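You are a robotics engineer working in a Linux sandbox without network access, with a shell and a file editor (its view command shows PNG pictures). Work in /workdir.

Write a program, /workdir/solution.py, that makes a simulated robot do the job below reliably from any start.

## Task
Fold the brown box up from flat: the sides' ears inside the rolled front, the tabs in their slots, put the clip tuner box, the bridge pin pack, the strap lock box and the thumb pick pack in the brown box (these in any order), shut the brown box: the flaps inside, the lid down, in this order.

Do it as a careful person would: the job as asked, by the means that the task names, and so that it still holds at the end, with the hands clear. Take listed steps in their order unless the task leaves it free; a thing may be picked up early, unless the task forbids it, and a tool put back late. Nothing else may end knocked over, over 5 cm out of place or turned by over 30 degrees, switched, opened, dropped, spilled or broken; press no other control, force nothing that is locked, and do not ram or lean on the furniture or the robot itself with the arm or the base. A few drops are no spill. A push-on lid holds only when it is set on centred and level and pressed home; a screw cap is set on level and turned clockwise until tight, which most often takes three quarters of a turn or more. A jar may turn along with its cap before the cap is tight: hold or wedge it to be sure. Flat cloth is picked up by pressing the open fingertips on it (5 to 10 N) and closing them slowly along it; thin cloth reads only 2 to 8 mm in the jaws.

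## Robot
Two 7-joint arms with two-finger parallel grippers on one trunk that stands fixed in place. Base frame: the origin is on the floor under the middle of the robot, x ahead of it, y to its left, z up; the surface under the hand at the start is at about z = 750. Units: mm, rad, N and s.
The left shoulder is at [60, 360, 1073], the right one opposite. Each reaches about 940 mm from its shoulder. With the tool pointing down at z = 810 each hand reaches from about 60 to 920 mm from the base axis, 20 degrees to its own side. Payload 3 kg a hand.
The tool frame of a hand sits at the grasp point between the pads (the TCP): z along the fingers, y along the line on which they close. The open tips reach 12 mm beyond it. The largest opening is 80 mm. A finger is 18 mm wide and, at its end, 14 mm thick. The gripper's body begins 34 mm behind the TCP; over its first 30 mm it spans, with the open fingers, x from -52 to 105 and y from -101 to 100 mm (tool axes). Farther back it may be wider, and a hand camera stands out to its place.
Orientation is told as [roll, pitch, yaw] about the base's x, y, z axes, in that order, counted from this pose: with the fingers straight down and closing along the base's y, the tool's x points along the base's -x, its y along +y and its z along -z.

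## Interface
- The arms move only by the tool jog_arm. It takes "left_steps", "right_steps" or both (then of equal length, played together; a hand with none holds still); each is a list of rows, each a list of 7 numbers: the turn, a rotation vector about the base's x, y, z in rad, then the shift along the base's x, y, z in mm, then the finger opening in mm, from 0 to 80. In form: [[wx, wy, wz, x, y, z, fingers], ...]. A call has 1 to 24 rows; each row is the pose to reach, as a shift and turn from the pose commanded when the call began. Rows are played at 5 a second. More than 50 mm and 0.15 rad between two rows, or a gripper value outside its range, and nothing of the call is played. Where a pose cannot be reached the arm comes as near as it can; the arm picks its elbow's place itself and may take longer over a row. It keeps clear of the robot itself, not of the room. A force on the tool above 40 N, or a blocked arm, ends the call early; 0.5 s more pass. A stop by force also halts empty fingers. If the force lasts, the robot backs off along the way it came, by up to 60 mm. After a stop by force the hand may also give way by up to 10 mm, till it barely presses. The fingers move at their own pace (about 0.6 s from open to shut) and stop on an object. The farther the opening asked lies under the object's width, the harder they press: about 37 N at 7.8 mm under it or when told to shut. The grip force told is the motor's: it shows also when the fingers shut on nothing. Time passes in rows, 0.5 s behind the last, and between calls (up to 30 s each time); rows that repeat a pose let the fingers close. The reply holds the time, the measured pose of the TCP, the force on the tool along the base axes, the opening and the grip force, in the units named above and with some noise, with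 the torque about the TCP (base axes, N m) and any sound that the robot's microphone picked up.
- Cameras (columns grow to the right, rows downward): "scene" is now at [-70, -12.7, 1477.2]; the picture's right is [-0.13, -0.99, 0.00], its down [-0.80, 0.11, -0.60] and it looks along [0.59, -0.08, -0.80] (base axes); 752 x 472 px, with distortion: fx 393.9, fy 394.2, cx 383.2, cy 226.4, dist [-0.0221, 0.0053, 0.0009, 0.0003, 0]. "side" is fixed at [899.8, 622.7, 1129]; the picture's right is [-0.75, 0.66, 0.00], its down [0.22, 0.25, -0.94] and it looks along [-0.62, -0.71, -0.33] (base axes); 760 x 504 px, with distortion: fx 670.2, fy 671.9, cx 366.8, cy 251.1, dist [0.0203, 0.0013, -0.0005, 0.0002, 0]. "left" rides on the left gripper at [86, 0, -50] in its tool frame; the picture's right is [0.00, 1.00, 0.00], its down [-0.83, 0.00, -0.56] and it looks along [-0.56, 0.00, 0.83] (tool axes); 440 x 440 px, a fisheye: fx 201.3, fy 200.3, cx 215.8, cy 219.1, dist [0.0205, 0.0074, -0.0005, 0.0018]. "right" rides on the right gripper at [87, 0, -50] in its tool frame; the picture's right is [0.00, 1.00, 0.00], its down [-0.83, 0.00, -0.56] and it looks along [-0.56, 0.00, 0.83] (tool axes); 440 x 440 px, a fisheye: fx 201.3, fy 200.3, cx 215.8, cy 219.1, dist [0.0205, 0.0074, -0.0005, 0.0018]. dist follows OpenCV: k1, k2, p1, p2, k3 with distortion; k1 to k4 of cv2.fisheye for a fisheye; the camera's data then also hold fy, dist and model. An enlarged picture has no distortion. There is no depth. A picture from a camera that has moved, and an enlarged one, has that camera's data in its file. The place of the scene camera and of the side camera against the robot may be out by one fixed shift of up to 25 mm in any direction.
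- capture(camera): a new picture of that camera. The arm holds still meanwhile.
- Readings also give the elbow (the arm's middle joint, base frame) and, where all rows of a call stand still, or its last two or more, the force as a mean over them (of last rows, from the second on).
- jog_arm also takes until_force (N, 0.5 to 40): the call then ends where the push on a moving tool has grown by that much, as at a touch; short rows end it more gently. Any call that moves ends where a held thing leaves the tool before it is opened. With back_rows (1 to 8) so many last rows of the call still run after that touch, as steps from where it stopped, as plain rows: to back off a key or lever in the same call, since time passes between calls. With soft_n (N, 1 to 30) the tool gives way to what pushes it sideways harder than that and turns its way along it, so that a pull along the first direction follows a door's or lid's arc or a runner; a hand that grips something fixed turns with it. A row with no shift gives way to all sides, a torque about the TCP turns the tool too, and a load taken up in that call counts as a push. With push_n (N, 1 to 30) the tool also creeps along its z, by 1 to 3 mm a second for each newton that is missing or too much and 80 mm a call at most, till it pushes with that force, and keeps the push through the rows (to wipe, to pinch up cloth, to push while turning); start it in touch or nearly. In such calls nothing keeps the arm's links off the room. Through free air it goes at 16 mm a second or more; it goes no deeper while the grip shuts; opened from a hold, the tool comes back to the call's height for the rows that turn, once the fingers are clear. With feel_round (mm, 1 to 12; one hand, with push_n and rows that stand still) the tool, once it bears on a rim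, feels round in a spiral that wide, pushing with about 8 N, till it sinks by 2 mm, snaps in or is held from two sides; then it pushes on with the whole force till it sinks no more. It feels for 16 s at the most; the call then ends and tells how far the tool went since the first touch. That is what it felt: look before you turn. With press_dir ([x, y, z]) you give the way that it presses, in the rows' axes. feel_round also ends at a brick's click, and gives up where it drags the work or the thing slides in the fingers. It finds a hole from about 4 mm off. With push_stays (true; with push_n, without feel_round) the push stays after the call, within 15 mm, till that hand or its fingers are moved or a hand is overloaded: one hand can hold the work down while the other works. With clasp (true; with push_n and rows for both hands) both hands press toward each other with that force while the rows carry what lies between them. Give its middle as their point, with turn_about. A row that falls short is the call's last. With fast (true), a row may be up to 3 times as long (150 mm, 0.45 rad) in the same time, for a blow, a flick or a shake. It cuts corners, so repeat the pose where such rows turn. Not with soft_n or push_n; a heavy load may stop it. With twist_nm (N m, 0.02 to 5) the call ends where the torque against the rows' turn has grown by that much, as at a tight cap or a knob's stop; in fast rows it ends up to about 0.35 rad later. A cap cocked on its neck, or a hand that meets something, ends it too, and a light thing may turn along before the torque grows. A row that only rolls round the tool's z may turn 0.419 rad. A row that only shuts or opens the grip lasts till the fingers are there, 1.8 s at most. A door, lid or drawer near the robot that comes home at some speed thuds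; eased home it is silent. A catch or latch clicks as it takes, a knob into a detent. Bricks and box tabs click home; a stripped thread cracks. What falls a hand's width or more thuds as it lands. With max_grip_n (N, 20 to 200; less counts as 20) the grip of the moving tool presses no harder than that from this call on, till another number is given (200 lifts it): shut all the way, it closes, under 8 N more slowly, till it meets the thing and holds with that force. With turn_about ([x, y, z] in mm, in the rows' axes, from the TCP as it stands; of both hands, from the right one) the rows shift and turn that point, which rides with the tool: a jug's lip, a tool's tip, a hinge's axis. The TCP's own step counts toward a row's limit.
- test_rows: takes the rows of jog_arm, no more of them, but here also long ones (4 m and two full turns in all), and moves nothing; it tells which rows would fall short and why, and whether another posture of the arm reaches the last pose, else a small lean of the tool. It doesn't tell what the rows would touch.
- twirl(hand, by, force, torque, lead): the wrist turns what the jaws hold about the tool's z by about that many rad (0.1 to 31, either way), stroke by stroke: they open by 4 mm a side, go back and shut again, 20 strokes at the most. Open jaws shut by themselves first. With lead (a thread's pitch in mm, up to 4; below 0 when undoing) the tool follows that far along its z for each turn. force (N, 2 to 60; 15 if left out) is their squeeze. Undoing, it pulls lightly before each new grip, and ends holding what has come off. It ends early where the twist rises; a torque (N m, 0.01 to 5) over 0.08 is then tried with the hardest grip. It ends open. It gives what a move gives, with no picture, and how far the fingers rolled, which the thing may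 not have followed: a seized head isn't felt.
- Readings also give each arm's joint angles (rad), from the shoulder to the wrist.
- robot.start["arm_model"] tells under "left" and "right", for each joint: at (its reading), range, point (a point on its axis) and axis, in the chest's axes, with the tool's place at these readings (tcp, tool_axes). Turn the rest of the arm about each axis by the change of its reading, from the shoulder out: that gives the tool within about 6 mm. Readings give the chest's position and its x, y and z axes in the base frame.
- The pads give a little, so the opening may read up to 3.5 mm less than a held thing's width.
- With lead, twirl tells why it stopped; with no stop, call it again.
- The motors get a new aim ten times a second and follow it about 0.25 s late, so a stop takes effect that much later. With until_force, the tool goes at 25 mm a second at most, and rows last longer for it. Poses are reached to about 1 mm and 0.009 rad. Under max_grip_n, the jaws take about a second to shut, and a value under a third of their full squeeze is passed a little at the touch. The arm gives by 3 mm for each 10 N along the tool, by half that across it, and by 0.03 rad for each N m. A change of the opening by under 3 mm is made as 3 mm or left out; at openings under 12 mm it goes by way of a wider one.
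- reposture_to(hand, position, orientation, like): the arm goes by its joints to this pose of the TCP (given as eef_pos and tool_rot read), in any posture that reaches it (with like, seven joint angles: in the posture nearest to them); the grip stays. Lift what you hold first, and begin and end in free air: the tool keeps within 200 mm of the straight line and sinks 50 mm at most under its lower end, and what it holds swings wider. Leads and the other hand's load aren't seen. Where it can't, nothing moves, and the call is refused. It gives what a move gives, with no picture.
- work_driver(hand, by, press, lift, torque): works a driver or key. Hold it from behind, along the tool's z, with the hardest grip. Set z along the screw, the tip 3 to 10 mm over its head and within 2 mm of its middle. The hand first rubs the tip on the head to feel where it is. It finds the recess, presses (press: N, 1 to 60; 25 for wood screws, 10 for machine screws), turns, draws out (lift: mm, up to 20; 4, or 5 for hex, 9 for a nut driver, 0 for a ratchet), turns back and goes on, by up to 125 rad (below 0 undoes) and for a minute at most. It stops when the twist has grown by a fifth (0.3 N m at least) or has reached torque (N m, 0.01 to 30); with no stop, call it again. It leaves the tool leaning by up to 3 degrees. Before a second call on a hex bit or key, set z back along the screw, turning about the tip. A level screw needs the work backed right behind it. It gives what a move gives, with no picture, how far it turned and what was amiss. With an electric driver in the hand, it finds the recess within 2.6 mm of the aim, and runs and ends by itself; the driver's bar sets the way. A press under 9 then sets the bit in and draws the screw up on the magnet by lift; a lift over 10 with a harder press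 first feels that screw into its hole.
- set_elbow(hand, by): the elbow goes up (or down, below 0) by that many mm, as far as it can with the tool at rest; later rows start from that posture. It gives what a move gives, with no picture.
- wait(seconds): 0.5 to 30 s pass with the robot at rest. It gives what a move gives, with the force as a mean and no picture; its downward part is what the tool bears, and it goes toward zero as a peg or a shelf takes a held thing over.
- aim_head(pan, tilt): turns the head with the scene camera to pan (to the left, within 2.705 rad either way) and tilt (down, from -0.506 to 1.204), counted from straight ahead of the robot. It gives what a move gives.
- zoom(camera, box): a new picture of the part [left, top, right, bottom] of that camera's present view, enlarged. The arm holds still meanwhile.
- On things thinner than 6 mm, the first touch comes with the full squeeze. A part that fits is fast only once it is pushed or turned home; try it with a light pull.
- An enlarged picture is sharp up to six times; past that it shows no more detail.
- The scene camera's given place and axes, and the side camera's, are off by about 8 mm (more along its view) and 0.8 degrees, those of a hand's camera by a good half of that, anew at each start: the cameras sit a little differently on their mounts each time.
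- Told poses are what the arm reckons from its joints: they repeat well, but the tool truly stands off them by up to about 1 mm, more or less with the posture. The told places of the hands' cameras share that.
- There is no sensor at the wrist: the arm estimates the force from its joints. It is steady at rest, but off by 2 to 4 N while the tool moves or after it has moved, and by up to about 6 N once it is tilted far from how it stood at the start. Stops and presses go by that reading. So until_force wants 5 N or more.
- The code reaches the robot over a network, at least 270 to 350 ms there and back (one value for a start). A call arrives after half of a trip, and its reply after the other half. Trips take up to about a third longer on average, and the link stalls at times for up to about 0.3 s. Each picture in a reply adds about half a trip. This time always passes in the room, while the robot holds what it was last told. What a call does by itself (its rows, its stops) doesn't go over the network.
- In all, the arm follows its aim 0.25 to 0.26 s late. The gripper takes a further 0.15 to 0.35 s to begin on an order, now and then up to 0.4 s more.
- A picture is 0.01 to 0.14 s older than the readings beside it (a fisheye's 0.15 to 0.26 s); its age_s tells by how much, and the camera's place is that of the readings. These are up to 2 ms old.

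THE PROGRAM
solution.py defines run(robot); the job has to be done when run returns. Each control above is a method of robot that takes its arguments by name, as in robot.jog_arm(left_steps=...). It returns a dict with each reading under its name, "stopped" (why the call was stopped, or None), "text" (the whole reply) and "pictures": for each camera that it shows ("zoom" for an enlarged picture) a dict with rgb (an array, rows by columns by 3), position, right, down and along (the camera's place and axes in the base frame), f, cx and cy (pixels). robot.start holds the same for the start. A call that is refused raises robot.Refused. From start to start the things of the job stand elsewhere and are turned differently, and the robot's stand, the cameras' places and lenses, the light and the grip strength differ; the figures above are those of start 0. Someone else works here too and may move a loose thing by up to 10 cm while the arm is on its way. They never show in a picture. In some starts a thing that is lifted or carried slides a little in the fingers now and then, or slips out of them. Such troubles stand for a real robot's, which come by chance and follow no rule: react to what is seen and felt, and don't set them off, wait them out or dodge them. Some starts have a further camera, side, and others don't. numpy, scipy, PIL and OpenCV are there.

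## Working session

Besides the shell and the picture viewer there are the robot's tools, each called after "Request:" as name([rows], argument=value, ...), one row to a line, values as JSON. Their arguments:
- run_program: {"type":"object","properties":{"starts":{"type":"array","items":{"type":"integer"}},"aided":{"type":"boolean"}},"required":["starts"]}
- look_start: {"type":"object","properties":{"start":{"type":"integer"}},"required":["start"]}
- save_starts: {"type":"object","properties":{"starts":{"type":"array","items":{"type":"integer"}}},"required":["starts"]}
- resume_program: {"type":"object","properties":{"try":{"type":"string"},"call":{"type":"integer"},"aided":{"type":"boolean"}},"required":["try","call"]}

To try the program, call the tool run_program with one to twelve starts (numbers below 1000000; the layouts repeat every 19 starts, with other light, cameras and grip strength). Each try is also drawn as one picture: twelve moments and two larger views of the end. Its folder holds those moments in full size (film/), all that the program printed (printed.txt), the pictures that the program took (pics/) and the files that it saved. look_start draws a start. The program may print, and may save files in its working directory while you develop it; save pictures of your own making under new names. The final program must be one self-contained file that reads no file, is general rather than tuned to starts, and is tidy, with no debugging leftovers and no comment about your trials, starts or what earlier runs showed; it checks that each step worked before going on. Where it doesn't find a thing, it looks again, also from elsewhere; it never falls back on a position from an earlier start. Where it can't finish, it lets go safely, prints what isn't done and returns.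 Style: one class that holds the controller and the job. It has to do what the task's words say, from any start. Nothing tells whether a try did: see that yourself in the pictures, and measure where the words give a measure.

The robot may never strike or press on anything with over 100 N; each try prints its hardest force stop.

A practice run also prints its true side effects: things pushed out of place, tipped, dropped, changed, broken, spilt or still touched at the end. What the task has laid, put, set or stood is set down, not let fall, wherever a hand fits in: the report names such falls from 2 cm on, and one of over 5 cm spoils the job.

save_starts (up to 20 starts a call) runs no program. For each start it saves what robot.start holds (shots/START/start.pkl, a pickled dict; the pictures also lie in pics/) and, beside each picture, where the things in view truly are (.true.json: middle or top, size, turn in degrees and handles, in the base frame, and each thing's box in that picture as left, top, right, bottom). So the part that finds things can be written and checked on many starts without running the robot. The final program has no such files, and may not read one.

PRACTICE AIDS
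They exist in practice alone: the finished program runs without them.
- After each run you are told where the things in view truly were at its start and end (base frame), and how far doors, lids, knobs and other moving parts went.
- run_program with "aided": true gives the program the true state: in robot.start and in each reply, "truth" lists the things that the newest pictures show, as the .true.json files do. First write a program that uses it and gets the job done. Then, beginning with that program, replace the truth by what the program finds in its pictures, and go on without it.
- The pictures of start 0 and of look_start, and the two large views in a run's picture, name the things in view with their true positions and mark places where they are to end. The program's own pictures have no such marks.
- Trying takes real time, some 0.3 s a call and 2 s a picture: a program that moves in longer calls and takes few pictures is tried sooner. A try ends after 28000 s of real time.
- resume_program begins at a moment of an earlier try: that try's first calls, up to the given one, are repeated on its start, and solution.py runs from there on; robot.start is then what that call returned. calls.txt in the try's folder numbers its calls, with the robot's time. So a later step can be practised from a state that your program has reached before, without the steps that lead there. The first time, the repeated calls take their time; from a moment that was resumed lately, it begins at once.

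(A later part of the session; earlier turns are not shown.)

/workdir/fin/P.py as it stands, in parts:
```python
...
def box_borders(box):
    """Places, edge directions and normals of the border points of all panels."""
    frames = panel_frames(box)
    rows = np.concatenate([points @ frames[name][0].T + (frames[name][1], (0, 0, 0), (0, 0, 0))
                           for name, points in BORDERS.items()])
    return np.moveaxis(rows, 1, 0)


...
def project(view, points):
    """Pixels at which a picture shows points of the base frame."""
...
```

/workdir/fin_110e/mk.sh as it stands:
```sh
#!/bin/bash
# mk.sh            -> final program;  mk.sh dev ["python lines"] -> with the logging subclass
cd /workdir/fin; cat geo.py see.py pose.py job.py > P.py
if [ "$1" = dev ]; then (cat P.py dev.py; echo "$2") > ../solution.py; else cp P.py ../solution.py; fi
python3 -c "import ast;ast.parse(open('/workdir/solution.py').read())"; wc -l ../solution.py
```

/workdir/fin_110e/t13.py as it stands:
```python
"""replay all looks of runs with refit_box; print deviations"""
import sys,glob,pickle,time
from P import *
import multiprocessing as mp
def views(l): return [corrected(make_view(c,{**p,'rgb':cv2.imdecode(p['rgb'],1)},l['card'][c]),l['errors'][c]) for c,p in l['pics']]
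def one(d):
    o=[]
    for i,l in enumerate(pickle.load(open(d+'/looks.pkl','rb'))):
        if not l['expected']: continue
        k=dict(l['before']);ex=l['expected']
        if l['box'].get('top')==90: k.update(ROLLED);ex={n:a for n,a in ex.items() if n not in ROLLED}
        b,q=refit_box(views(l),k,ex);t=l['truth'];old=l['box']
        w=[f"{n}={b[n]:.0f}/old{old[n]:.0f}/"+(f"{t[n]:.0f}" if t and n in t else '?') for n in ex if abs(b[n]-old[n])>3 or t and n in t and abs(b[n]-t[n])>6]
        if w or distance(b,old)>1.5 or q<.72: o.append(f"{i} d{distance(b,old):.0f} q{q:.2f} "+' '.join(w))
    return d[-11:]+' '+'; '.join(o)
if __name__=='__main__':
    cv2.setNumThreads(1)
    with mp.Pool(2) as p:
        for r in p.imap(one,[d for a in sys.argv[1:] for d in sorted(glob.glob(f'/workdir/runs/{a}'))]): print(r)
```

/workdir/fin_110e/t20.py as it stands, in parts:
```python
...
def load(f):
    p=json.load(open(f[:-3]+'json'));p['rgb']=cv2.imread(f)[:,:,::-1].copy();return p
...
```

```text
truly, at the end (base frame, mm): brown box middle [479.0, -40.0, 751.0], turned -45.0 degrees; clip tuner box middle [443.0, -46.0, 762.0], turned 134.0 degrees; brown box inside top [480.0, -38.0, 753.0], turned -45.0 degrees; bridge pin pack middle [485.0, -83.0, 761.0], turned 45.0 degrees; strap lock box middle [528.0, -30.0, 762.0], turned 134.0 degrees; thumb pick pack middle [484.0, 10.0, 761.0], turned -136.0 degrees; brown box wall top middle [416.0, -102.0, 802.0], turned to 86.7 degrees (shut 90.0, open 0.0); brown box right front ear middle [444.0, -130.0, 777.0], turned to 89.6 degrees (shut 90.0, open 0.0); brown box front wall middle [413.0, -104.0, 777.0], turned to 89.4 degrees (shut 90.0, open 0.0); brown box inner wall middle [419.0, -99.0, 777.0], turned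 to 92.5 degrees (shut 90.0, open 0.0); brown box lid flap middle [422.0, -96.0, 775.0], turned to 86.1 degrees (shut 90.0, open 0.0); brown box left front ear middle [388.0, -73.0, 777.0], turned to 89.6 degrees (shut 90.0, open 0.0); brown box lid middle [484.0, -35.0, 798.0], turned to 93.7 degrees (shut 90.0, open 0.0); brown box right side middle [527.0, -89.0, 777.0], turned to 89.6 degrees (shut 90.0, open 0.0); brown box right lid wing middle [527.0, -83.0, 779.0], turned to 89.6 degrees (shut 90.0, open 0.0); cross screwdriver middle [930.0, 89.0, 765.0], turned -142.0 degrees
truly, parts that move: brown box left back ear turns from 90 (shut) to 0 (open) degrees: 0 at the start, -55.7 to 172 on the way, 91.8 at the end; brown box left lid wing turns from 90 (shut) to 0 (open) degrees: 0 at the start, -0.2 to 172 on the way, 95.4 at the end; brown box right front ear turns from 90 (shut) to 0 (open) degrees: -0 at the start, -33.8 to 89.8 on the way, 89.6 at the end; brown box wall top turns from 90 (shut) to 0 (open) degrees: -0 at the start, -0.1 to 97.4 on the way, 86.7 at the end; brown box front wall turns from 90 (shut) to 0 (open) degrees: -0 at the start, -0.1 to 90.3 on the way, 89.4 at the end; brown box inner wall turns from 90 (shut) to 0 (open) degrees: 0 at the start, 0 to 109.3 on the way, 92.5 at the end; brown box back wall turns from 90 (shut) to 0 (open) degrees: -0 at the start, -0.4 to 90.5 on the way, 88.2 at the end; brown box lid turns from 90 (shut) to 0 (open) degrees: 0 at the start, -2.9 to 93.7 on the way, 93.7 at the end
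Trouble while trying to clear the way: a finger came down on something
Trouble while trying to clear the way: out of reach of the left hand
Trouble while trying to clear the way: out of reach of the left hand
Trouble while trying to clear the way: out of reach of the left hand
Trouble while trying to clear the way: out of reach of the left hand
Trouble while trying to clear the way: out of reach of the left hand
Trouble while trying to clear the way: out of reach of the left hand
Trouble while trying to bring the blank to the bench's edge: could not clear the way
Trouble while trying to clear the way: out of reach of the left hand
Trouble while trying to clear the way: out of reach of the left hand
Trouble while trying to clear the way: out of reach of the left hand
Trouble while trying to clear the way: out of reach of the left hand
Trouble while trying to clear the way: out of reach of the left hand
Trouble while trying to clear the way: out of reach of the left hand
Trouble while trying to clear the way: out of reach of the left hand
Trouble while trying to clear the way: out of reach of the left hand
Trouble while trying to bring the blank to the bench's edge: could not clear the way
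Trouble while trying to clear the way: out of reach of the left hand
Trouble while trying to clear the way: out of reach of the left hand
Trouble while trying to clear the way: out of reach of the left hand
Trouble while trying to clear the way: out of reach of the left hand
Trouble while trying to clear the way: out of reach of the left hand
Trouble while trying to clear the way: out of reach of the left hand
Trouble while trying to clear the way: out of reach of the left hand
Trouble while trying to clear the way: out of reach of the left hand
Trouble while trying to bring the blank to the bench's edge: could not clear the way
Trouble while trying to clear the way: out of reach of the left hand
Trouble while trying to clear the way: out of reach of the left hand
Trouble while trying to clear the way: out of reach of the left hand
Trouble while trying to clear the way: out of reach of the left hand
Trouble while trying to clear the way: out of reach of the left hand
Trouble while trying to clear the way: out of reach of the left hand
Trouble while trying to clear the way: out of reach of the left hand

start 226: the program ran to its end; ended at 877 s after 370 calls; force stops 6, the hardest at 51 N; side effects: none; picture: runs/111_start226/film.png
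truly, at the start (base frame, mm): brown box middle [345.0, 21.0, 751.0], turned -21.0 degrees; clip tuner box middle [332.0, -248.0, 759.0], turned 35.0 degrees; brown box inside top [346.0, 23.0, 753.0], turned -21.0 degrees; bridge pin pack middle [295.0, 448.0, 758.0], turned -106.0 degrees; strap lock box middle [445.0, -291.0, 759.0], turned -102.0 degrees; thumb pick pack middle [387.0, 395.0, 758.0], turned -130.0 degrees; microfibre cloth middle [637.0, -202.0, 753.0], its own corners [[502.0, -90.0, 753.0], [523.0, -328.0, 754.0], [764.0, -309.0, 753.0], [743.0, -71.0, 753.0]], 100% lying open; cross screwdriver middle [545.0, 320.0, 765.0], turned -97.0 degrees; largest hex key middle [627.0, 330.0, 765.0], turned to -0.0 degrees (shut 0.0, open 180.0); second hex key middle [633.0, 336.0, 765.0], turned to -0.0 degrees (shut 0.0, open 180.0); third hex key middle [638.0, 342.0, 765.0], turned to -0.0 degrees (shut 0.0, open 180.0); brown box lid flap middle [463.0, 335.0, 751.0], turned to 0.0 degrees (shut 90.0, open 0.0); smallest hex key middle [641.0, 347.0, 765.0], turned to -0.0 degrees (shut 0.0, open 180.0); folding hex key set middle [635.0, 330.0, 761.0], turned -78.0 degrees; brown box right lid wing middle [505.0, 208.0, 751.0], turned to -0.0 degrees (shut 90.0, open 0.0); brown box lid middle [425.0, 235.0, 751.0], turned to -0.0 degrees (shut 90.0, open 0.0)
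truly, at the end (base frame, mm): brown box middle [390.0, 127.0, 751.0], turned 1.0 degrees; clip tuner box middle [373.0, -310.0, 759.0], turned 9.0 degrees; brown box inside top [390.0, 129.0, 753.0], turned 1.0 degrees; bridge pin pack middle [377.0, 541.0, 758.0], turned -151.0 degrees; strap lock box middle [441.0, -298.0, 759.0], turned 180.0 degrees; thumb pick pack middle [438.0, 509.0, 758.0], turned -92.0 degrees; brown box inner wall middle [392.0, 15.0, 821.0], turned to 1.5 degrees (shut 90.0, open 0.0); brown box wall top middle [392.0, 6.0, 794.0], turned to 56.9 degrees (shut 90.0, open 0.0); brown box right front ear middle [436.0, 34.0, 781.0], turned to 80.1 degrees (shut 90.0, open 0.0); brown box front wall middle [392.0, 20.0, 771.0], turned to 51.9 degrees (shut 90.0, open 0.0); brown box lid flap middle [385.0, 462.0, 755.0], turned to 0.3 degrees (shut 90.0, open 0.0); brown box left front ear middle [345.0, 33.0, 783.0], turned to 80.8 degrees (shut 90.0, open 0.0); brown box right lid wing middle [451.0, 359.0, 774.0], turned to 89.6 degrees (shut 90.0, open 0.0); marker pen middle [535.0, 40.0, 759.0], turned -98.0 degrees; guitar pick middle [569.0, 536.0, 752.0], turned -60.0 degrees; pick tray middle [570.0, 570.0, 759.0], turned -90.0 degrees
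truly, parts that move: largest hex key turns from 0 (shut) to 180 (open) degrees: -0 at the start, -0 to -0 on the way, -0 at the end; second hex key turns from 0 (shut) to 180 (open) degrees: -0 at the start, -0 to -0 on the way, -0 at the end; third hex key turns from 0 (shut) to 180 (open) degrees: -0 at the start, -0 to -0 on the way, -0 at the end; brown box lid flap turns from 90 (shut) to 0 (open) degrees: 0 at the start, 0 to 0.4 on the way, 0.3 at the end; smallest hex key turns from 0 (shut) to 180 (open) degrees: -0 at the start, -0 to -0 on the way, -0 at the end; brown box right lid wing turns from 90 (shut) to 0 (open) degrees: -0 at the start, -0.1 to 170.5 on the way, 89.6 at the end; brown box lid turns from 90 (shut) to 0 (open) degrees: -0 at the start, -3.4 to 8.2 on the way, -2 at the end; brown box right front ear turns from 90 (shut) to 0 (open) degrees: 0 at the start, -35.8 to 90 on the way, 80.1 at the end
Trouble while trying to roll the front in: stopped in row 12 (right hand): the force on the tool passed its limit at 51 N (the readings are from after the stop); the commanded pose is now the measured one
Trouble while trying to roll the front in: stopped in row 12 (right hand): the force on the tool passed its limit at 43 N (the readings are from after the stop); the commanded pose is now the measured one
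Trouble while trying to roll the front in: stopped in row 12 (right hand): the force on the tool passed its limit at 46 N (the readings are from after the stop); the commanded pose is now the measured one
Trouble while trying to roll the front in: stopped in row 12 (right hand): the force on the tool passed its limit at 44 N (the readings are from after the stop); the commanded pose is now the measured one
Trouble while trying to roll the front in: stopped in row 12 (right hand): the force on the tool passed its limit at 45 N (the readings are from after the stop); the commanded pose is now the measured one
Not done: folding the box up, packing the goods, shutting the box (could not roll the front in).
```

```bash
cd /workdir/fin; for s in 199 226; do python3 show.py 111 $s -p NONE | grep -v "^     l\|  spot\|out of reach, appr\|elbow" | awk '/near side and/{f=1} f' | cut -c1-200 | head -34; done
```

```text
 284.3 at(95,-52,1.2) moved(-4,2,-0.1) err(-3.4,-5.1,-0.3) fs=81/81 ns=84 q0.63 F16,23  l-0.1/15N r-1.1/22N #135 near side and
 316.4 at(95,-52,1.2) moved(0,-0,-0.0) err(-3.1,-5.2,-0.3) ffe=91/77 nfe=91/83 q0.61 F17,2  l+0.3/17N #147 near front ea
 359.7 at(95,-44,1.0) moved(0,8,-0.2) err(-1.0,3.0,-0.5) fr=11/17 ffe=91/77 q0.59 F4,25  r+0.7/21N #168 front 18
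 445.4 at(95,5,0.4) moved(1,32,-0.5) err(-1.7,2.6,-0.0) fr=31/42 to=47/2 in=35/76 ffe=91/76 q0.61 F3,21 
  park bpp from(15,377,-90) to(18,403,-90) lean0
 477.8 at(95,4,0.3) moved(-0,-1,-0.1) err(-1.7,1.7,-0.2) fr=31/42 to=47/2 in=35/76 ffe=91/76 q0.64 F2,2 
  ! 510.3 press:1347 stopped in row 5 (right hand): the held thing left the tool; the commanded pose is now the
  ! 515.3 press:1347 stopped in row 9 (right hand): the held thing left the tool; the commanded pose is now the
 541.5 at(94,24,-0.3) moved(-2,4,-0.6) err(-2.3,3.1,-0.7) fr=42/52 to=51/38 in=35/73 ffe=91/82 q0.65 F3,16 
  park tpp from(133,332,-71) to(135,354,0) lean0
  TROUBLE the thumb pick pack has moved
  shot 5 trouble li=-1 fl=1 fw=90 [ 2. -3.  1.] 1.0
 567.2 at(93,25,-0.3) moved(-1,1,-0.0) err(-2.8,3.8,-0.8) fr=42/52 to=51/38 in=35/73 ffe=91/82 q0.67 F2,1 
  park bpp from(15,383,-90) to(15,403,-90) lean0
 601.8 at(92,24,-0.5) moved(-1,-0,-0.2) err(-3.5,3.4,-1.0) fr=42/52 to=51/38 in=35/73 ffe=91/82 q0.67 F2,2 
  ! 618.1 roll_front:1334 stopped in row 11 (right hand): the force on the tool passed its limit at 40 N (the readin
  TROUBLE stopped in row 11 (right hand): the force on the tool passed its limit at 40 N (
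  shot 6 trouble fr=66 to=65 in=43 ba=1 fs=90 ffe=88 fbe=-19 ns=84 nfe=93 nbe=-29 [ 2. -0.  2.] 1.0
 629.6 at(92,31,-0.5) moved(-0,7,-0.0) err(-2.5,3.1,-0.0) fr=41/52 to=48/42 in=38/46 ffe=91/80 q0.70 F2,8 
  ! 647.9 roll_front:1334 stopped in row 11 (right hand): the force on the tool passed its limit at 40 N (the readin
  TROUBLE stopped in row 11 (right hand): the force on the tool passed its limit at 40 N (
  shot 7 trouble fr=88 to=40 in=57 ba=1 fs=90 ffe=90 fbe=-19 ns=82 nfe=92 nbe=-29 [2. 1. 2.] 0.0
 661.1 at(94,60,-1.4) moved(1,29,-0.9) err(-1.0,2.7,0.1) fr=41/52 to=49/40 in=44/57 ffe=91/80 q0.74 F3,7 
  park tpp from(166,237,-67) to(170,252,-89) lean0
 693.7 at(93,61,-1.5) moved(-1,1,-0.1) err(-2.0,3.6,-0.0) fr=41/52 in=44/57 ffe=91/80 q0.74 F3,2 
  park bpp from(8,368,-88) to(6,407,-88) lean0
 725.9 at(93,60,-1.5) moved(0,-0,0.0) err(-1.9,3.3,0.0) fr=41/52 in=44/57 ffe=91/80 q0.72 F2,2 
  ! 738.4 roll_front:1334 stopped in row 10 (right hand): the force on the tool passed its limit at 44 N (the readin
  TROUBLE stopped in row 10 (right hand): the force on the tool passed its limit at 44 N (
  shot 8 trouble fr=69 to=69 in=34 ba=1 fs=90 ffe=88 fbe=-19 ns=84 nfe=90 nbe=-29 [ 2. -2.  2.] 0.0
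 751.0 at(92,63,-1.6) moved(-0,3,-0.1) err(-2.3,2.4,-0.1) fr=42/52 to=40/45 in=41/34 ffe=91/80 q0.75 F4,10 
  shot 9 end fr=52 to=45 in=34 li=-1 fl=1 fs=81 fw=90 ffe=80 nw=94 nfe=83 [ 2. -2.  1.] 0.0
END 761.1 145
 343.2 at(162,-42,1.1) moved(-5,3,0.4) err(2.0,0.8,0.0) fs=81/80 ffe=-28/-17 ns=76 nfe=-28/-11 q0.65 F23,22  l+0.1/22N r-0.2/22N #165 near side and
 375.0 at(162,-43,1.0) moved(0,-1,-0.1) err(2.0,0.2,-0.1) ffe=83/80 nfe=84/81 q0.71 F25,3  l+0.4/23N #175 near front ea
 404.8 at(164,-44,0.8) moved(3,-1,-0.2) err(2.6,0.0,-0.3) fr=19/17 q0.65 F3,28  r-0.3/27N #188 front 18
  ! 432.3 roll_front:1334 stopped in row 12 (right hand): the force on the tool passed its limit at 51 N (the readin
  TROUBLE stopped in row 12 (right hand): the force on the tool passed its limit at 51 N (
  shot 4 trouble fr=90 to=89 in=9 ba=2 fs=90 ffe=90 fbe=-17 ns=92 nfe=108 [0. 1. 2.] -1.0
 458.0 at(165,6,1.0) moved(2,50,0.2) err(1.9,-0.2,-0.1) fr=49/50 to=11/51 in=50/2 q0.68 F5,20 
  park tpp from(12,388,-40) to(52,415,9) lean4
 505.9 at(166,6,1.2) moved(0,0,0.2) err(2.2,0.2,0.0) to=11/51 in=50/2 q0.74 F3,3 
  ! 527.6 roll_front:1334 stopped in row 12 (right hand): the force on the tool passed its limit at 43 N (the readin
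  TROUBLE stopped in row 12 (right hand): the force on the tool passed its limit at 43 N (
  shot 5 trouble fr=90 to=90 in=8 ba=2 fs=90 ffe=90 fbe=-17 ns=92 nfe=109 [1. 1. 1.] 0.0
 551.9 at(168,31,1.1) moved(3,25,-0.1) err(1.8,0.2,-0.0) fr=50/51 to=11/55 in=52/1 q0.70 F4,25 
  park tpp from(49,390,9) to(50,410,-1) lean0
 597.1 at(168,29,1.1) moved(-0,-2,0.0) err(1.8,-1.7,-0.0) to=11/55 in=52/1 q0.62 F4,2 
  ! 623.5 roll_front:1334 stopped in row 12 (right hand): the force on the tool passed its limit at 46 N (the readin
  TROUBLE stopped in row 12 (right hand): the force on the tool passed its limit at 46 N (
  shot 6 trouble fr=89 to=91 in=8 ba=2 fs=90 ffe=90 fbe=-17 ns=91 nfe=108 [1. 3. 1.] 0.0
 648.1 at(170,69,1.2) moved(3,40,0.1) err(1.2,3.2,0.1) fr=47/52 to=12/56 in=54/2 q0.68 F4,19 
  park tpp from(48,372,-1) to(48,412,-1) lean0
 691.7 at(171,68,1.3) moved(1,-1,0.0) err(1.8,2.3,0.1) to=12/56 in=54/2 q0.64 F4,3 
  park bpp from(-84,381,72) to(-1,474,29) lean28
 738.8 at(171,69,1.5) moved(-0,1,0.2) err(1.5,3.3,0.3) to=12/56 in=54/2 q0.72 F5,3 
  ! 761.9 roll_front:1334 stopped in row 12 (right hand): the force on the tool passed its limit at 44 N (the readin
  TROUBLE stopped in row 12 (right hand): the force on the tool passed its limit at 44 N (
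  shot 7 trouble fr=90 to=89 in=8 ba=2 fs=90 ffe=90 fbe=-17 ns=92 nfe=110 [ 0. -2.  1.] 0.0
 773.2 at(172,90,1.2) moved(2,21,-0.3) err(2.0,-0.8,0.0) fr=50/52 to=1/56 in=65/1 q0.61 F4,20 
  park tpp from(46,391,-1) to(56,411,-1) lean0
 809.6 at(172,90,1.1) moved(0,0,-0.1) err(2.2,-0.6,-0.0) to=1/56 in=65/1 q0.62 F3,2 
  ! 835.2 roll_front:1334 stopped in row 12 (right hand): the force on the tool passed its limit at 45 N (the readin
  TROUBLE stopped in row 12 (right hand): the force on the tool passed its limit at 45 N (
  shot 8 trouble fr=90 to=89 in=7 ba=2 fs=90 ffe=90 fbe=-17 ns=91 nfe=110 [1. 2. 1.] 0.0
 859.0 at(175,126,0.7) moved(3,35,-0.4) err(1.9,-1.3,-0.4) fr=52/52 to=4/57 in=62/2 q0.68 F4,19 
  shot 9 end fr=52 to=57 in=2 fl=0 fw=90 ffe=80 nfe=81 [-2.  1.  1.] 0.0
```

```bash
cd /workdir/fin; for s in 200 206; do python3 show.py 111 $s -p NONE | grep -v "^     l\|  spot\|out of reach, appr\|elbow" | awk '/near wing and/{f=1} f' | cut -c1-200 | head -22; done;  python3 show.py 111 199 200 206 226 -t 0 -p 'trouble' | tail -1
```

```text
 317.4 at(170,-41,1.9) moved(3,1,0.5) err(0.2,0.9,-0.5) fw=94/94 nw=95 q0.92 F25,19  l+0.2/24N r-0.1/17N #157 near wing and
  ! 332.1 fold:1236 stopped in row 12 (left hand): the force on the tool passed its limit at 40 N (the reading
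  shot 4 fold fr=0 to=-0 ba=2 fs=151 ffe=-45 fbe=-45 ns=73 nfe=-5 nbe=-5 [-5.  3.  1.] -1.0
 353.5 at(165,-38,1.5) moved(-5,4,-0.4) err(0.6,0.4,0.1) fs=81 ns=73 nfe=-28/-5 q0.66 F21,24  l+0.2/19N r+0.1/23N #175 near side and
 383.3 at(164,-37,1.6) moved(-1,0,0.1) err(-0.3,0.5,0.3) ffe=84/80 nfe=83/81 q0.68 F22,3  l+0.4/21N #185 near front ea
  ! 400.1 tilt_over_front:1308 stopped in row 5 (left hand): the held thing left the tool; the commanded pose is now the 
  TROUBLE stopped in row 5 (left hand): the held thing left the tool; the commanded pose i
  shot 5 trouble fr=-0 to=1 in=-0 li=-2 fs=78 fw=91 ffe=80 fbe=-22 ns=72 nfe=81 [ 0. -2.  1.] 1.0
 408.1 at(166,-39,1.5) moved(2,-1,-0.2) err(1.5,0.4,-0.9) fr=2/-0 q0.75 F2,28  r+0.1/28N
 433.3 at(168,-38,1.0) moved(1,1,-0.4) err(0.9,-0.0,-0.3) fr=18/17 q0.72 F3,30  r-0.0/30N #210 front 18
  ! 450.5 roll_front:1327 stopped in row 22 (right hand): the force on the tool passed its limit at 40 N (the readin
  TROUBLE stopped in row 22 (right hand): the force on the tool passed its limit at 40 N (
  shot 6 trouble fr=83 to=90 in=3 ba=2 fs=90 ffe=89 fbe=-22 ns=88 nfe=108 [-1.  1.  1.] -1.0
 462.6 at(167,1,0.4) moved(-0,39,-0.6) err(1.2,-3.5,-0.9) fr=46/44 to=39/49 in=46/1 q0.62 F3,8 
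  park tpp from(56,369,-0) to(56,409,-0) lean0
 495.0 at(167,1,0.3) moved(-0,1,-0.1) err(1.1,-2.8,-1.0) to=39/49 in=46/1 q0.63 F3,2 
  park bpp from(-11,393,28) to(26,479,19) lean12
 529.2 at(166,1,0.4) moved(-0,0,0.1) err(0.9,-2.7,-0.9) to=39/49 in=46/1 q0.63 F2,2 
  ! 545.1 roll_front:1334 stopped in row 12 (right hand): the force on the tool passed its limit at 44 N (the readin
  TROUBLE stopped in row 12 (right hand): the force on the tool passed its limit at 44 N (
  shot 7 trouble fr=90 to=86 in=6 ba=2 fs=90 ffe=90 fbe=-22 ns=90 nfe=122 [1. 5. 1.] 0.0
 572.3 at(168,50,0.2) moved(2,49,-0.2) err(0.6,-0.6,-0.1) fr=48/50 to=11/49 in=51/2 q0.65 F4,7 
 316.3 at(99,-33,0.7) moved(-1,0,-0.9) err(0.8,-0.2,-0.0) fw=95/94 nw=94/96 q0.97 F20,17  r-1.3/17N l-0.1/18N #150 near wing and
  ! 336.8 fold:1236 stopped in row 14 (right hand): the force on the tool passed its limit at 40 N (the readin
  shot 3 fold fr=0 to=-0 in=-0 ba=2 fs=37 ffe=0 fbe=1 ns=76 nfe=-10 nbe=-10 [3. 2. 1.] 0.0
 359.5 at(103,-35,0.2) moved(4,1,-0.5) err(0.3,-0.8,-0.5) fs=36/37 ffe=-28/0 ns=81 nfe=-28/-10 q0.67 F22,24  r+0.5/20N l-0.1/20N
  shot 4 fold fr=0 to=-0 in=-0 ba=1 fs=156 ffe=-61 fbe=-61 ns=76 nfe=-10 nbe=-10 [-0.  1.  1.] -1.0
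 387.1 at(103,-35,-0.0) moved(-0,-0,-0.2) err(0.3,-1.0,0.3) fs=83/83 ns=83 nfe=-28/-10 q0.77 F20,17  l-0.3/18N #182 near side and
 419.4 at(104,-35,0.2) moved(1,1,0.2) err(1.1,0.1,0.5) ffe=73/79 nfe=66/82 q0.78 F18,2  l+0.3/16N #194 near front ea
 447.1 at(107,-38,0.6) moved(3,-0,0.4) err(1.1,0.3,-0.1) fr=17/17 nfe=66/81 q0.71 F4,29  r-0.7/26N #208 front 18
  ! 476.0 roll_front:1334 stopped in row 12 (right hand): the force on the tool passed its limit at 46 N (the readin
  TROUBLE stopped in row 12 (right hand): the force on the tool passed its limit at 46 N (
  shot 5 trouble fr=90 to=89 in=8 ba=2 fs=90 ffe=90 fbe=-28 ns=92 nfe=110 nbe=-10 [0. 1. 1.] 0.0
 486.1 at(108,-6,0.2) moved(1,44,-0.4) err(0.6,-0.1,-0.5) fr=47/50 to=27/51 in=39/2 nfe=66/82 q0.74 F5,15 
  ! 498.0 roll_front:1334 stopped in row 12 (right hand): the force on the tool passed its limit at 48 N (the readin
  TROUBLE stopped in row 12 (right hand): the force on the tool passed its limit at 48 N (
  shot 6 trouble fr=90 to=89 in=8 ba=2 fs=89 ffe=90 fbe=-28 ns=91 nfe=110 [0. 2. 1.] 0.0
 511.1 at(108,28,0.6) moved(0,48,0.4) err(0.2,0.3,-0.1) fr=47/51 to=25/51 in=36/2 nfe=66/82 q0.71 F3,4 
  park tpp from(164,138,18) to(174,148,18) lean-12
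 553.4 at(108,28,0.6) moved(1,0,-0.0) err(0.9,0.3,-0.1) to=25/51 in=36/2 nfe=66/82 q0.74 F6,2 
  ! 577.7 roll_front:1334 stopped in row 12 (right hand): the force on the tool passed its limit at 44 N (the readin
  TROUBLE stopped in row 12 (right hand): the force on the tool passed its limit at 44 N (
  shot 7 trouble fr=90 to=89 in=7 ba=2 fs=90 ffe=90 fbe=-28 ns=91 nfe=111 [1. 2. 1.] 0.0
 589.7 at(109,52,-0.4) moved(1,36,-1.0) err(-0.6,-1.4,-0.1) fr=50/52 to=24/55 in=40/2 nbe=-28/-10 q0.75 F6,16 
END 875.9 218
```

```bash
cd /workdir/runs; grep -A1 "fold:12.. stopped" 109_start*/log.txt 110_start*/log.txt 111_start*/log.txt | grep -v "^--" | paste - - | sed -E 's/the force on the tool passed its limit//; s/\(the read[a-z]*//; s/\t[^ ]*log.txt- */ /; s/.log.txt: *! / /' | cut -c1-230; grep -h -E "shot . fold.*ns=(1[0-9][0-9])" 109_start*/log.txt 110_start*/log.txt 111_start*/log.txt | grep -o -E "ns=[0-9]+" | tr '\n' ' '; cd ../fin; diff <(sed -n '/def fold(self/,/def fold_wings/p' ../fin_109/job.py) <(sed -n '/def fold(self/,/def fold_wings/p' job.py); diff <(sed -n '/def fold(self/,/def fold_wings/p' ../fin_108/job.py) <(sed -n '/def fold(self/,/def fold_wings/p' job.py)
```

```text
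109_start141 263.6 fold:1221 stopped in row 13 (left hand):  at 40 N  l[28 36 17] w79.9 F[ 2 -1  2] q[-0.2  1.4  1.2  1.7 -1.1  1.2 -1.8] r[-47  -7  38] w40.0 F[-3 -1  5] q[-0.9 -1.3  2.   2.6  1.9  0.8 -0.4]
109_start168 381.9 fold:1221 stopped in row 14 (left hand):  at 42 N  l[-44  38  35] w39.2 F[0 0 6] q[-0.5  1.   1.   2.3 -1.8  0.6  1.1] r[29 -6 17] w80.0 F[ 0 -4  7] q[ 2.7 -1.  -2.2  2.1 -0.8  0.7 -1.4]
109_start172 225.8 fold:1221 stopped in row 15 (right hand):  at 40 N  l[31 38 18] w79.4 F[ 1 -1  4] q[-0.3  1.4  1.2  1.7 -1.2  1.3 -1.9] r[-45  -7  35] w40.1 F[-5 -1  3] q[-0.9 -1.3  2.   2.5  1.8  0.7 -0.3]
109_start172 247.7 fold:1221 stopped in row 13 (right hand):  at 40 N  l[29 37 18] w79.7 F[ 0 -2  3] q[-0.3  1.4  1.2  1.7 -1.1  1.2 -1.8] r[-44  -7  33] w39.6 F[-5  3  8] q[-0.9 -1.3  2.   2.5  1.9  0.8 -0.3]
109_start174 281.0 fold:1221 stopped in row 15 (right hand):  at 40 N  l[30 37 17] w79.8 F[2 1 2] q[-0.2  1.3  1.1  1.7 -1.1  1.2 -1.9] r[-43  -8  34] w39.8 F[-5  0  7] q[-0.9 -1.3  2.   2.5  1.9  0.8 -0.4]
109_start175 320.1 fold:1221 stopped in row 15 (right hand):  at 41 N  l[31 38 16] w79.8 F[1 0 4] q[-0.3  1.4  1.2  1.9 -1.2  1.2 -1.7] r[-45  -8  35] w39.6 F[-3  1  5] q[-0.8 -1.2  2.   2.6  1.8  0.7 -0.3]
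110_start178 312.9 fold:1222 stopped in row 15 (right hand):  at 40 N  l[31 38 17] w80.0 F[ 0 -1  3] q[-0.4  1.3  1.2  2.  -1.2  1.1 -1.8] r[-42  -7  35] w39.9 F[-4 -1  4] q[-0.8 -1.1  2.   2.5  1.7  0.6 -0.1]
110_start178 323.1 fold:1222 stopped in row 10 (left hand):  at 51 N  l[74 40 60] w40.0 F[ 0 -1  2] q[-0.4  1.3  1.2  1.9 -1.   1.3 -1.9] r[-16  -8  18] w80.0 F[-1  0 -1] q[-1.  -1.1  2.1  2.4  1.6  0.6 -0.2]
110_start179 278.5 fold:1222 stopped in row 9 (left hand):  at 52 N  l[70 38 60] w40.1 F[0 1 0] q[-0.2  1.4  1.3  1.6 -1.   1.4 -1.9] r[-15  -8  17] w80.0 F[-2  0  4] q[-1.1 -1.3  2.   2.4  1.8  0.8 -0.4]
110_start188 313.6 fold:1222 stopped in row 17 (right hand):  at 40 N  l[ 34 263  17] w59.7 F[0 2 6] q[-1.1  1.3  1.2  2.5 -1.4  1.2 -1.9] r[-43 218  22] w19.9 F[-1 -2  5] q[-1.  -1.1  2.2  2.   1.1  0.6  0.5]
111_start192 313.1 fold:1236 stopped in row 17 (right hand):  at 40 N  l[ 35 264  17] w59.9 F[0 1 2] q[-0.8  1.3  1.2  2.1 -1.3  1.2 -2. ] r[-41 218  22] w20.3 F[-5  1  5] q[-1.  -1.3  2.   2.   1.5  0.7  0.2]
111_start200 332.1 fold:1236 stopped in row 12 (left hand):  at 40 N  l[29 38 17] w80.0 F[0 3 3] q[-0.5  1.3  1.2  2.1 -1.2  1.2 -1.7] r[-48  -7  38] w39.8 F[0 0 6] q[-0.7 -1.1  2.   2.6  1.7  0.6 -0.1]
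111_start206 336.8 fold:1236 stopped in row 14 (right hand):  at 40 N  l[-40  38  35] w40.0 F[-3  1  7] q[-0.5  1.   1.   2.3 -1.8  0.6  1. ] r[29 -6 17] w79.6 F[0 0 1] q[ 2.7 -0.9 -2.2  2.1 -0.8  0.7 -1.3]
111_start226 320.5 fold:1236 stopped in row 15 (right hand):  at 41 N  l[30 37 17] w80.0 F[-1  2  1] q[-0.5  1.3  1.2  2.1 -1.2  1.1 -1.7] r[-42  -7  36] w40.0 F[0 2 6] q[-0.7 -1.1  2.   2.6  1.8  0.6 -0.1]
ns=159 ns=159 ns=159 ns=159 ns=156 ns=159 ns=159 ns=159 ns=159 ns=159 ns=159 ns=159 ns=158 ns=159 ns=158 ns=158 ns=159 ns=158 ns=158 ns=159 ns=158 ns=159 ns=159 ns=158 ns=158 ns=158 ns=159 ns=157 ns=158 ns=158 ns=159 6c6
<                            np.interp(angle, (100, 150), (12, 7)), bite, 1.5 if angle < 90 else -5)
---
>                            np.interp(angle, (100, 150, 163), (12, 7, 7 if g > 0 else 2)), bite, 1.5 if angle < 90 else -5)
21,22c21,23
<         self.move({hand: [hook(first, -3), hook(first, 1)] + [hook(angle) for angle in arc(first + 6, top)]
<                    + [hook(top)] * hold}, 28)
---
>         with suppress(RuntimeError):  # a crease that is folded as far as it goes stops the hand
>             self.move({hand: [hook(first, -3), hook(first, 1)] + [hook(angle) for angle in arc(first + 6, top)]
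>                        + [hook(top)] * hold}, 28)
33c34
<             self.fold(g, kind, y, opening, top + 8 * (g < 0), g == todo[0])
---
>             self.fold(g, kind, y, opening, top + 5 * (g < 0), g == todo[0])
6c6
<                            np.interp(angle, (100, 150), (12, 7)), bite, 1.5)
---
>                            np.interp(angle, (100, 150, 163), (12, 7, 7 if g > 0 else 2)), bite, 1.5 if angle < 90 else -5)
21,22c21,23
<         self.move({hand: [hook(first, -3), hook(first, 1)] + [hook(angle) for angle in arc(first + 6, top)]
<                    + [hook(top)] * hold}, 28)
---
>         with suppress(RuntimeError):  # a crease that is folded as far as it goes stops the hand
>             self.move({hand: [hook(first, -3), hook(first, 1)] + [hook(angle) for angle in arc(first + 6, top)]
>                        + [hook(top)] * hold}, 28)
30c31
<         """Overfolds both sides or both wings, so that they spring back to upright."""
---
>         """Overfolds both sides or both wings, the near one further, so that they spring back to upright."""
33c34
<             self.fold(g, kind, y, opening, top, g == todo[0])
---
>             self.fold(g, kind, y, opening, top + 5 * (g < 0), g == todo[0])
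```

```bash
cd /workdir/fin; for s in 200 226 207 195 206; do python3 show.py 111 $s -p NONE | grep -E "==|ns=" | awk '/near side and|front ea/{exit} 1' | cut -c1-170; done; python3 show.py 111 199 -p NONE | grep -v "^     l\|  spot\|out of reach, appr\|elbow" | awk '/near side and/{exit} 1' | cut -c1-200
```

```text
== 111_start200
 150.3 at(99,-41,0.9) moved(3,-0,0.1) err(0.6,1.0,-0.4) ns=42 q0.99 F21,4  l+0.1/20N #70 near side 44
  shot 1 trouble fr=0 ba=0 li=-0 fl=0 fs=0 fbe=0 ns=44 nw=0 nfe=0 nbe=0 [-61.  -4.   1.] 3.0
  shot 2 fold ba=2 li=0 fl=0 fw=16 fbe=1 ns=43 nw=172 nbe=1 [ 4. -1.  4.] 0.0
  shot 4 fold fr=0 to=-0 ba=2 fs=151 ffe=-45 fbe=-45 ns=73 nfe=-5 nbe=-5 [-5.  3.  1.] -1.0
== 111_start226
 143.4 at(98,-44,-0.4) moved(2,0,0.1) err(1.5,0.8,0.5) ns=39 q0.96 F23,6  l-0.2/22N #68 near side 44
  shot 1 fold ba=1 li=0 fl=0 fw=17 fbe=1 ns=44 nw=172 nbe=1 [ 5. -1.  4.] 0.0
  shot 3 fold fr=0 to=-0 ba=2 fs=149 ffe=-36 fbe=-36 ns=76 nfe=-11 nbe=-11 [-7.  2.  1.] 0.0
== 111_start207
 117.9 at(98,-33,-0.5) moved(2,-1,0.2) err(0.2,-0.0,0.0) ns=43 q0.93 F20,7  l-0.1/19N #56 near side 44
  shot 1 fold ba=2 li=0 fl=0 fw=16 fbe=1 ns=43 nw=172 nbe=1 [ 5. -1.  4.] 1.0
  shot 3 fold fr=1 to=-0 ba=3 fs=48 ffe=0 fbe=1 ns=159 nfe=-71 nbe=-71 [ 7. -1.  1.] 1.0
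  shot 4 fold fr=0 to=-0 ba=2 fs=155 ffe=-57 fbe=-56 ns=84 nfe=-34 nbe=-34 [-1.  2.  1.] 0.0
== 111_start195
 143.0 at(98,-38,-0.1) moved(2,-0,0.2) err(1.1,0.9,-0.3) ns=45 q0.91 F24,8  l+0.4/23N #68 near side 44
  shot 1 fold ba=2 li=0 fl=0 fw=17 fbe=1 ns=44 nw=172 nbe=1 [ 4. -1.  4.] 0.0
  shot 3 fold fr=1 to=-0 ba=2 fs=48 ffe=0 fbe=1 ns=159 nfe=-71 nbe=-71 [ 7. -2.  1.] 2.0
  shot 4 fold fr=0 to=-0 ba=2 fs=155 ffe=-60 fbe=-56 ns=85 nfe=-35 nbe=-35 [ 4. -2.  1.] 2.0
== 111_start206
 177.6 at(96,-31,0.4) moved(2,-0,0.2) err(0.5,-0.2,-0.3) ns=33 q0.97 F19,4  l+0.1/17N #84 near side 44 #85 push the blank back
  shot 1 fold ba=1 li=0 fl=0 fs=48 fw=17 fbe=1 ns=41 nw=172 nbe=1 [2. 1. 3.] -1.0
  shot 2 fold ba=1 li=0 fl=0 fs=48 fw=170 fbe=1 ns=41 nw=96 nbe=1 [-2.  0.  3.] -1.0
  shot 3 fold fr=0 to=-0 in=-0 ba=2 fs=37 ffe=0 fbe=1 ns=76 nfe=-10 nbe=-10 [3. 2. 1.] 0.0
 359.5 at(103,-35,0.2) moved(4,1,-0.5) err(0.3,-0.8,-0.5) fs=36/37 ffe=-28/0 ns=81 nfe=-28/-10 q0.67 F22,24  r+0.5/20N l-0.1/20N
  shot 4 fold fr=0 to=-0 in=-0 ba=1 fs=156 ffe=-61 fbe=-61 ns=76 nfe=-10 nbe=-10 [-0.  1.  1.] -1.0
== 111_start199
 18.9 at(138,-51,-10.2) err(-1.8,1.9,0.3) q0.88 F2,2 
  edge 463.0 -0.5 work(563,-46) 4
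MARK #11 survey
  contacts (71.3, 336) (80.8, -162)
  skim 0.3 0.3
 52.4 at(89,-53,-0.3) moved(-1,-7,-0.3) err(-3.8,-5.9,0.2) q0.77 F6,12  l+0.0/6N r-0.9/12N #27 bring the blank to the
 72.7 at(91,-54,-0.2) moved(2,-1,0.1) err(-3.9,-5.6,-0.6) ns=34 q0.75 F20,5  l-0.2/19N #37 near side 44 #38 push the blank back
 96.3 at(92,-45,-0.6) moved(2,8,-0.4) err(-2.2,2.7,-0.1) fs=8/15 q0.75 F17,5  l+0.1/16N #49 far side 16
  park bpp from(13,407,15) to(14,403,-89) lean0
 128.3 at(92,-46,-0.6) moved(0,-0,0.0) err(-2.1,2.4,-0.0) q0.80 F5,2 
 149.6 at(91,-45,-0.5) moved(-2,1,0.0) err(-2.5,2.2,-1.0) fs=44/49 q0.70 F4,20  r-1.3/20N #74 far side 50
 176.7 at(98,-47,0.7) moved(7,-2,1.2) err(-2.7,1.8,-0.8) fw=11/16 q0.72 F19,7  l+0.4/16N #85 far wing 18
 203.0 at(94,-55,0.6) moved(-3,-8,-0.1) err(-4.0,-5.3,0.1) nw=17/16 q0.66 F31,4  l+0.5/26N #96 near wing 18
  shot 1 fold ba=-0 li=0 fl=0 fs=49 fw=16 fbe=1 ns=39 nw=171 nbe=1 [7. 5. 2.] 0.0
  shot 2 fold ba=-0 li=0 fl=0 fs=49 fw=171 fbe=1 ns=39 nw=94 nbe=1 [8. 6. 2.] 1.0
 244.2 at(100,-55,1.3) moved(5,1,0.7) err(-3.0,-5.5,-0.2) fw=94/94 nw=95/94 q0.72 F24,20  l-0.1/21N r-0.5/18N #115 near wing and
  shot 3 fold fr=1 to=-0 in=0 ba=1 fs=49 ffe=0 fbe=1 ns=157 nfe=-63 nbe=-63 [10.  5.  1.] 2.0
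  shot 4 fold fr=0 to=-0 in=0 ba=1 fs=150 ffe=-40 fbe=-40 ns=83 nfe=-30 nbe=-30 [-1.  8.  1.] 0.0
```

```bash
cd /workdir/fin; ./mk.sh; cat > t22.py <<'E'
import sys
from t13 import *
d=f'/workdir/runs/{sys.argv[1]}'
L=pickle.load(open(d+'/looks.pkl','rb'));ims=[]
print({h:e.round(2) for h,e in L[0]['errors'].items()},L[0]['card'])
for i in map(int,sys.argv[2:]):
    l=L[i];V=views(l);b={**l['box'],**(l['truth'] or {})}
    for v,(c,p) in zip(V,l['pics']):
        im=cv2.resize(cv2.imdecode(p['rgb'],1),None,fx=2,fy=2,interpolation=cv2.INTER_CUBIC).copy()
        P_=box_borders(b)[0];uv=(project(v,P_)+.5)*2-.5
        for u in uv: cv2.circle(im,(int(u[0]),int(u[1])),1,(0,255,0),-1)
        m=cv2.resize((np.dstack([v['card'],v['other'],v['wood']])*255).astype(np.uint8),None,fx=2,fy=2)
        ims.append(np.vstack([im[:700],m[:700]]))
cv2.imwrite('/tmp/v.png',np.hstack(ims)[:,:,::-1])
E
python3 t22.py 111_start199 0; cat t14.py | head -40; grep -n "CAMERA_ERROR" geo.py
```

```text
1587 ../solution.py
{'left': array([-0.12,  4.73,  0.15, -0.82, -0.12, -0.32]), 'right': array([ 4.62, -7.45,  4.78, -0.49, -0.16,  0.44])} {'left': array([0.23555565, 0.33573127], dtype=float32), 'right': array([0.1756723, 0.2921114], dtype=float32)}
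import sys
from t9 import *
d=sys.argv[1]
import P
_fe=P.find_edge
def fe(views,box):
    r=_fe(views,box); print('edge',round(r[0]),{k:round(v,1) for k,v in r[1].items()}); return r
P.find_edge=fe
j=survey(d)
rows=[]
for v in j.views:
    print(v['colour'])
    rows.append(np.hstack([v['rgb'][:,:,::-1],np.dstack([v['other'],v['card'],v['wood']])*255]))
cv2.imwrite('/tmp/v.png',np.vstack([np.hstack(rows[:2]),np.hstack(rows[2:])]))
47:CAMERA_ERROR = {'scene': np.array([16, 16, 18, .8, .8, .8]),
```

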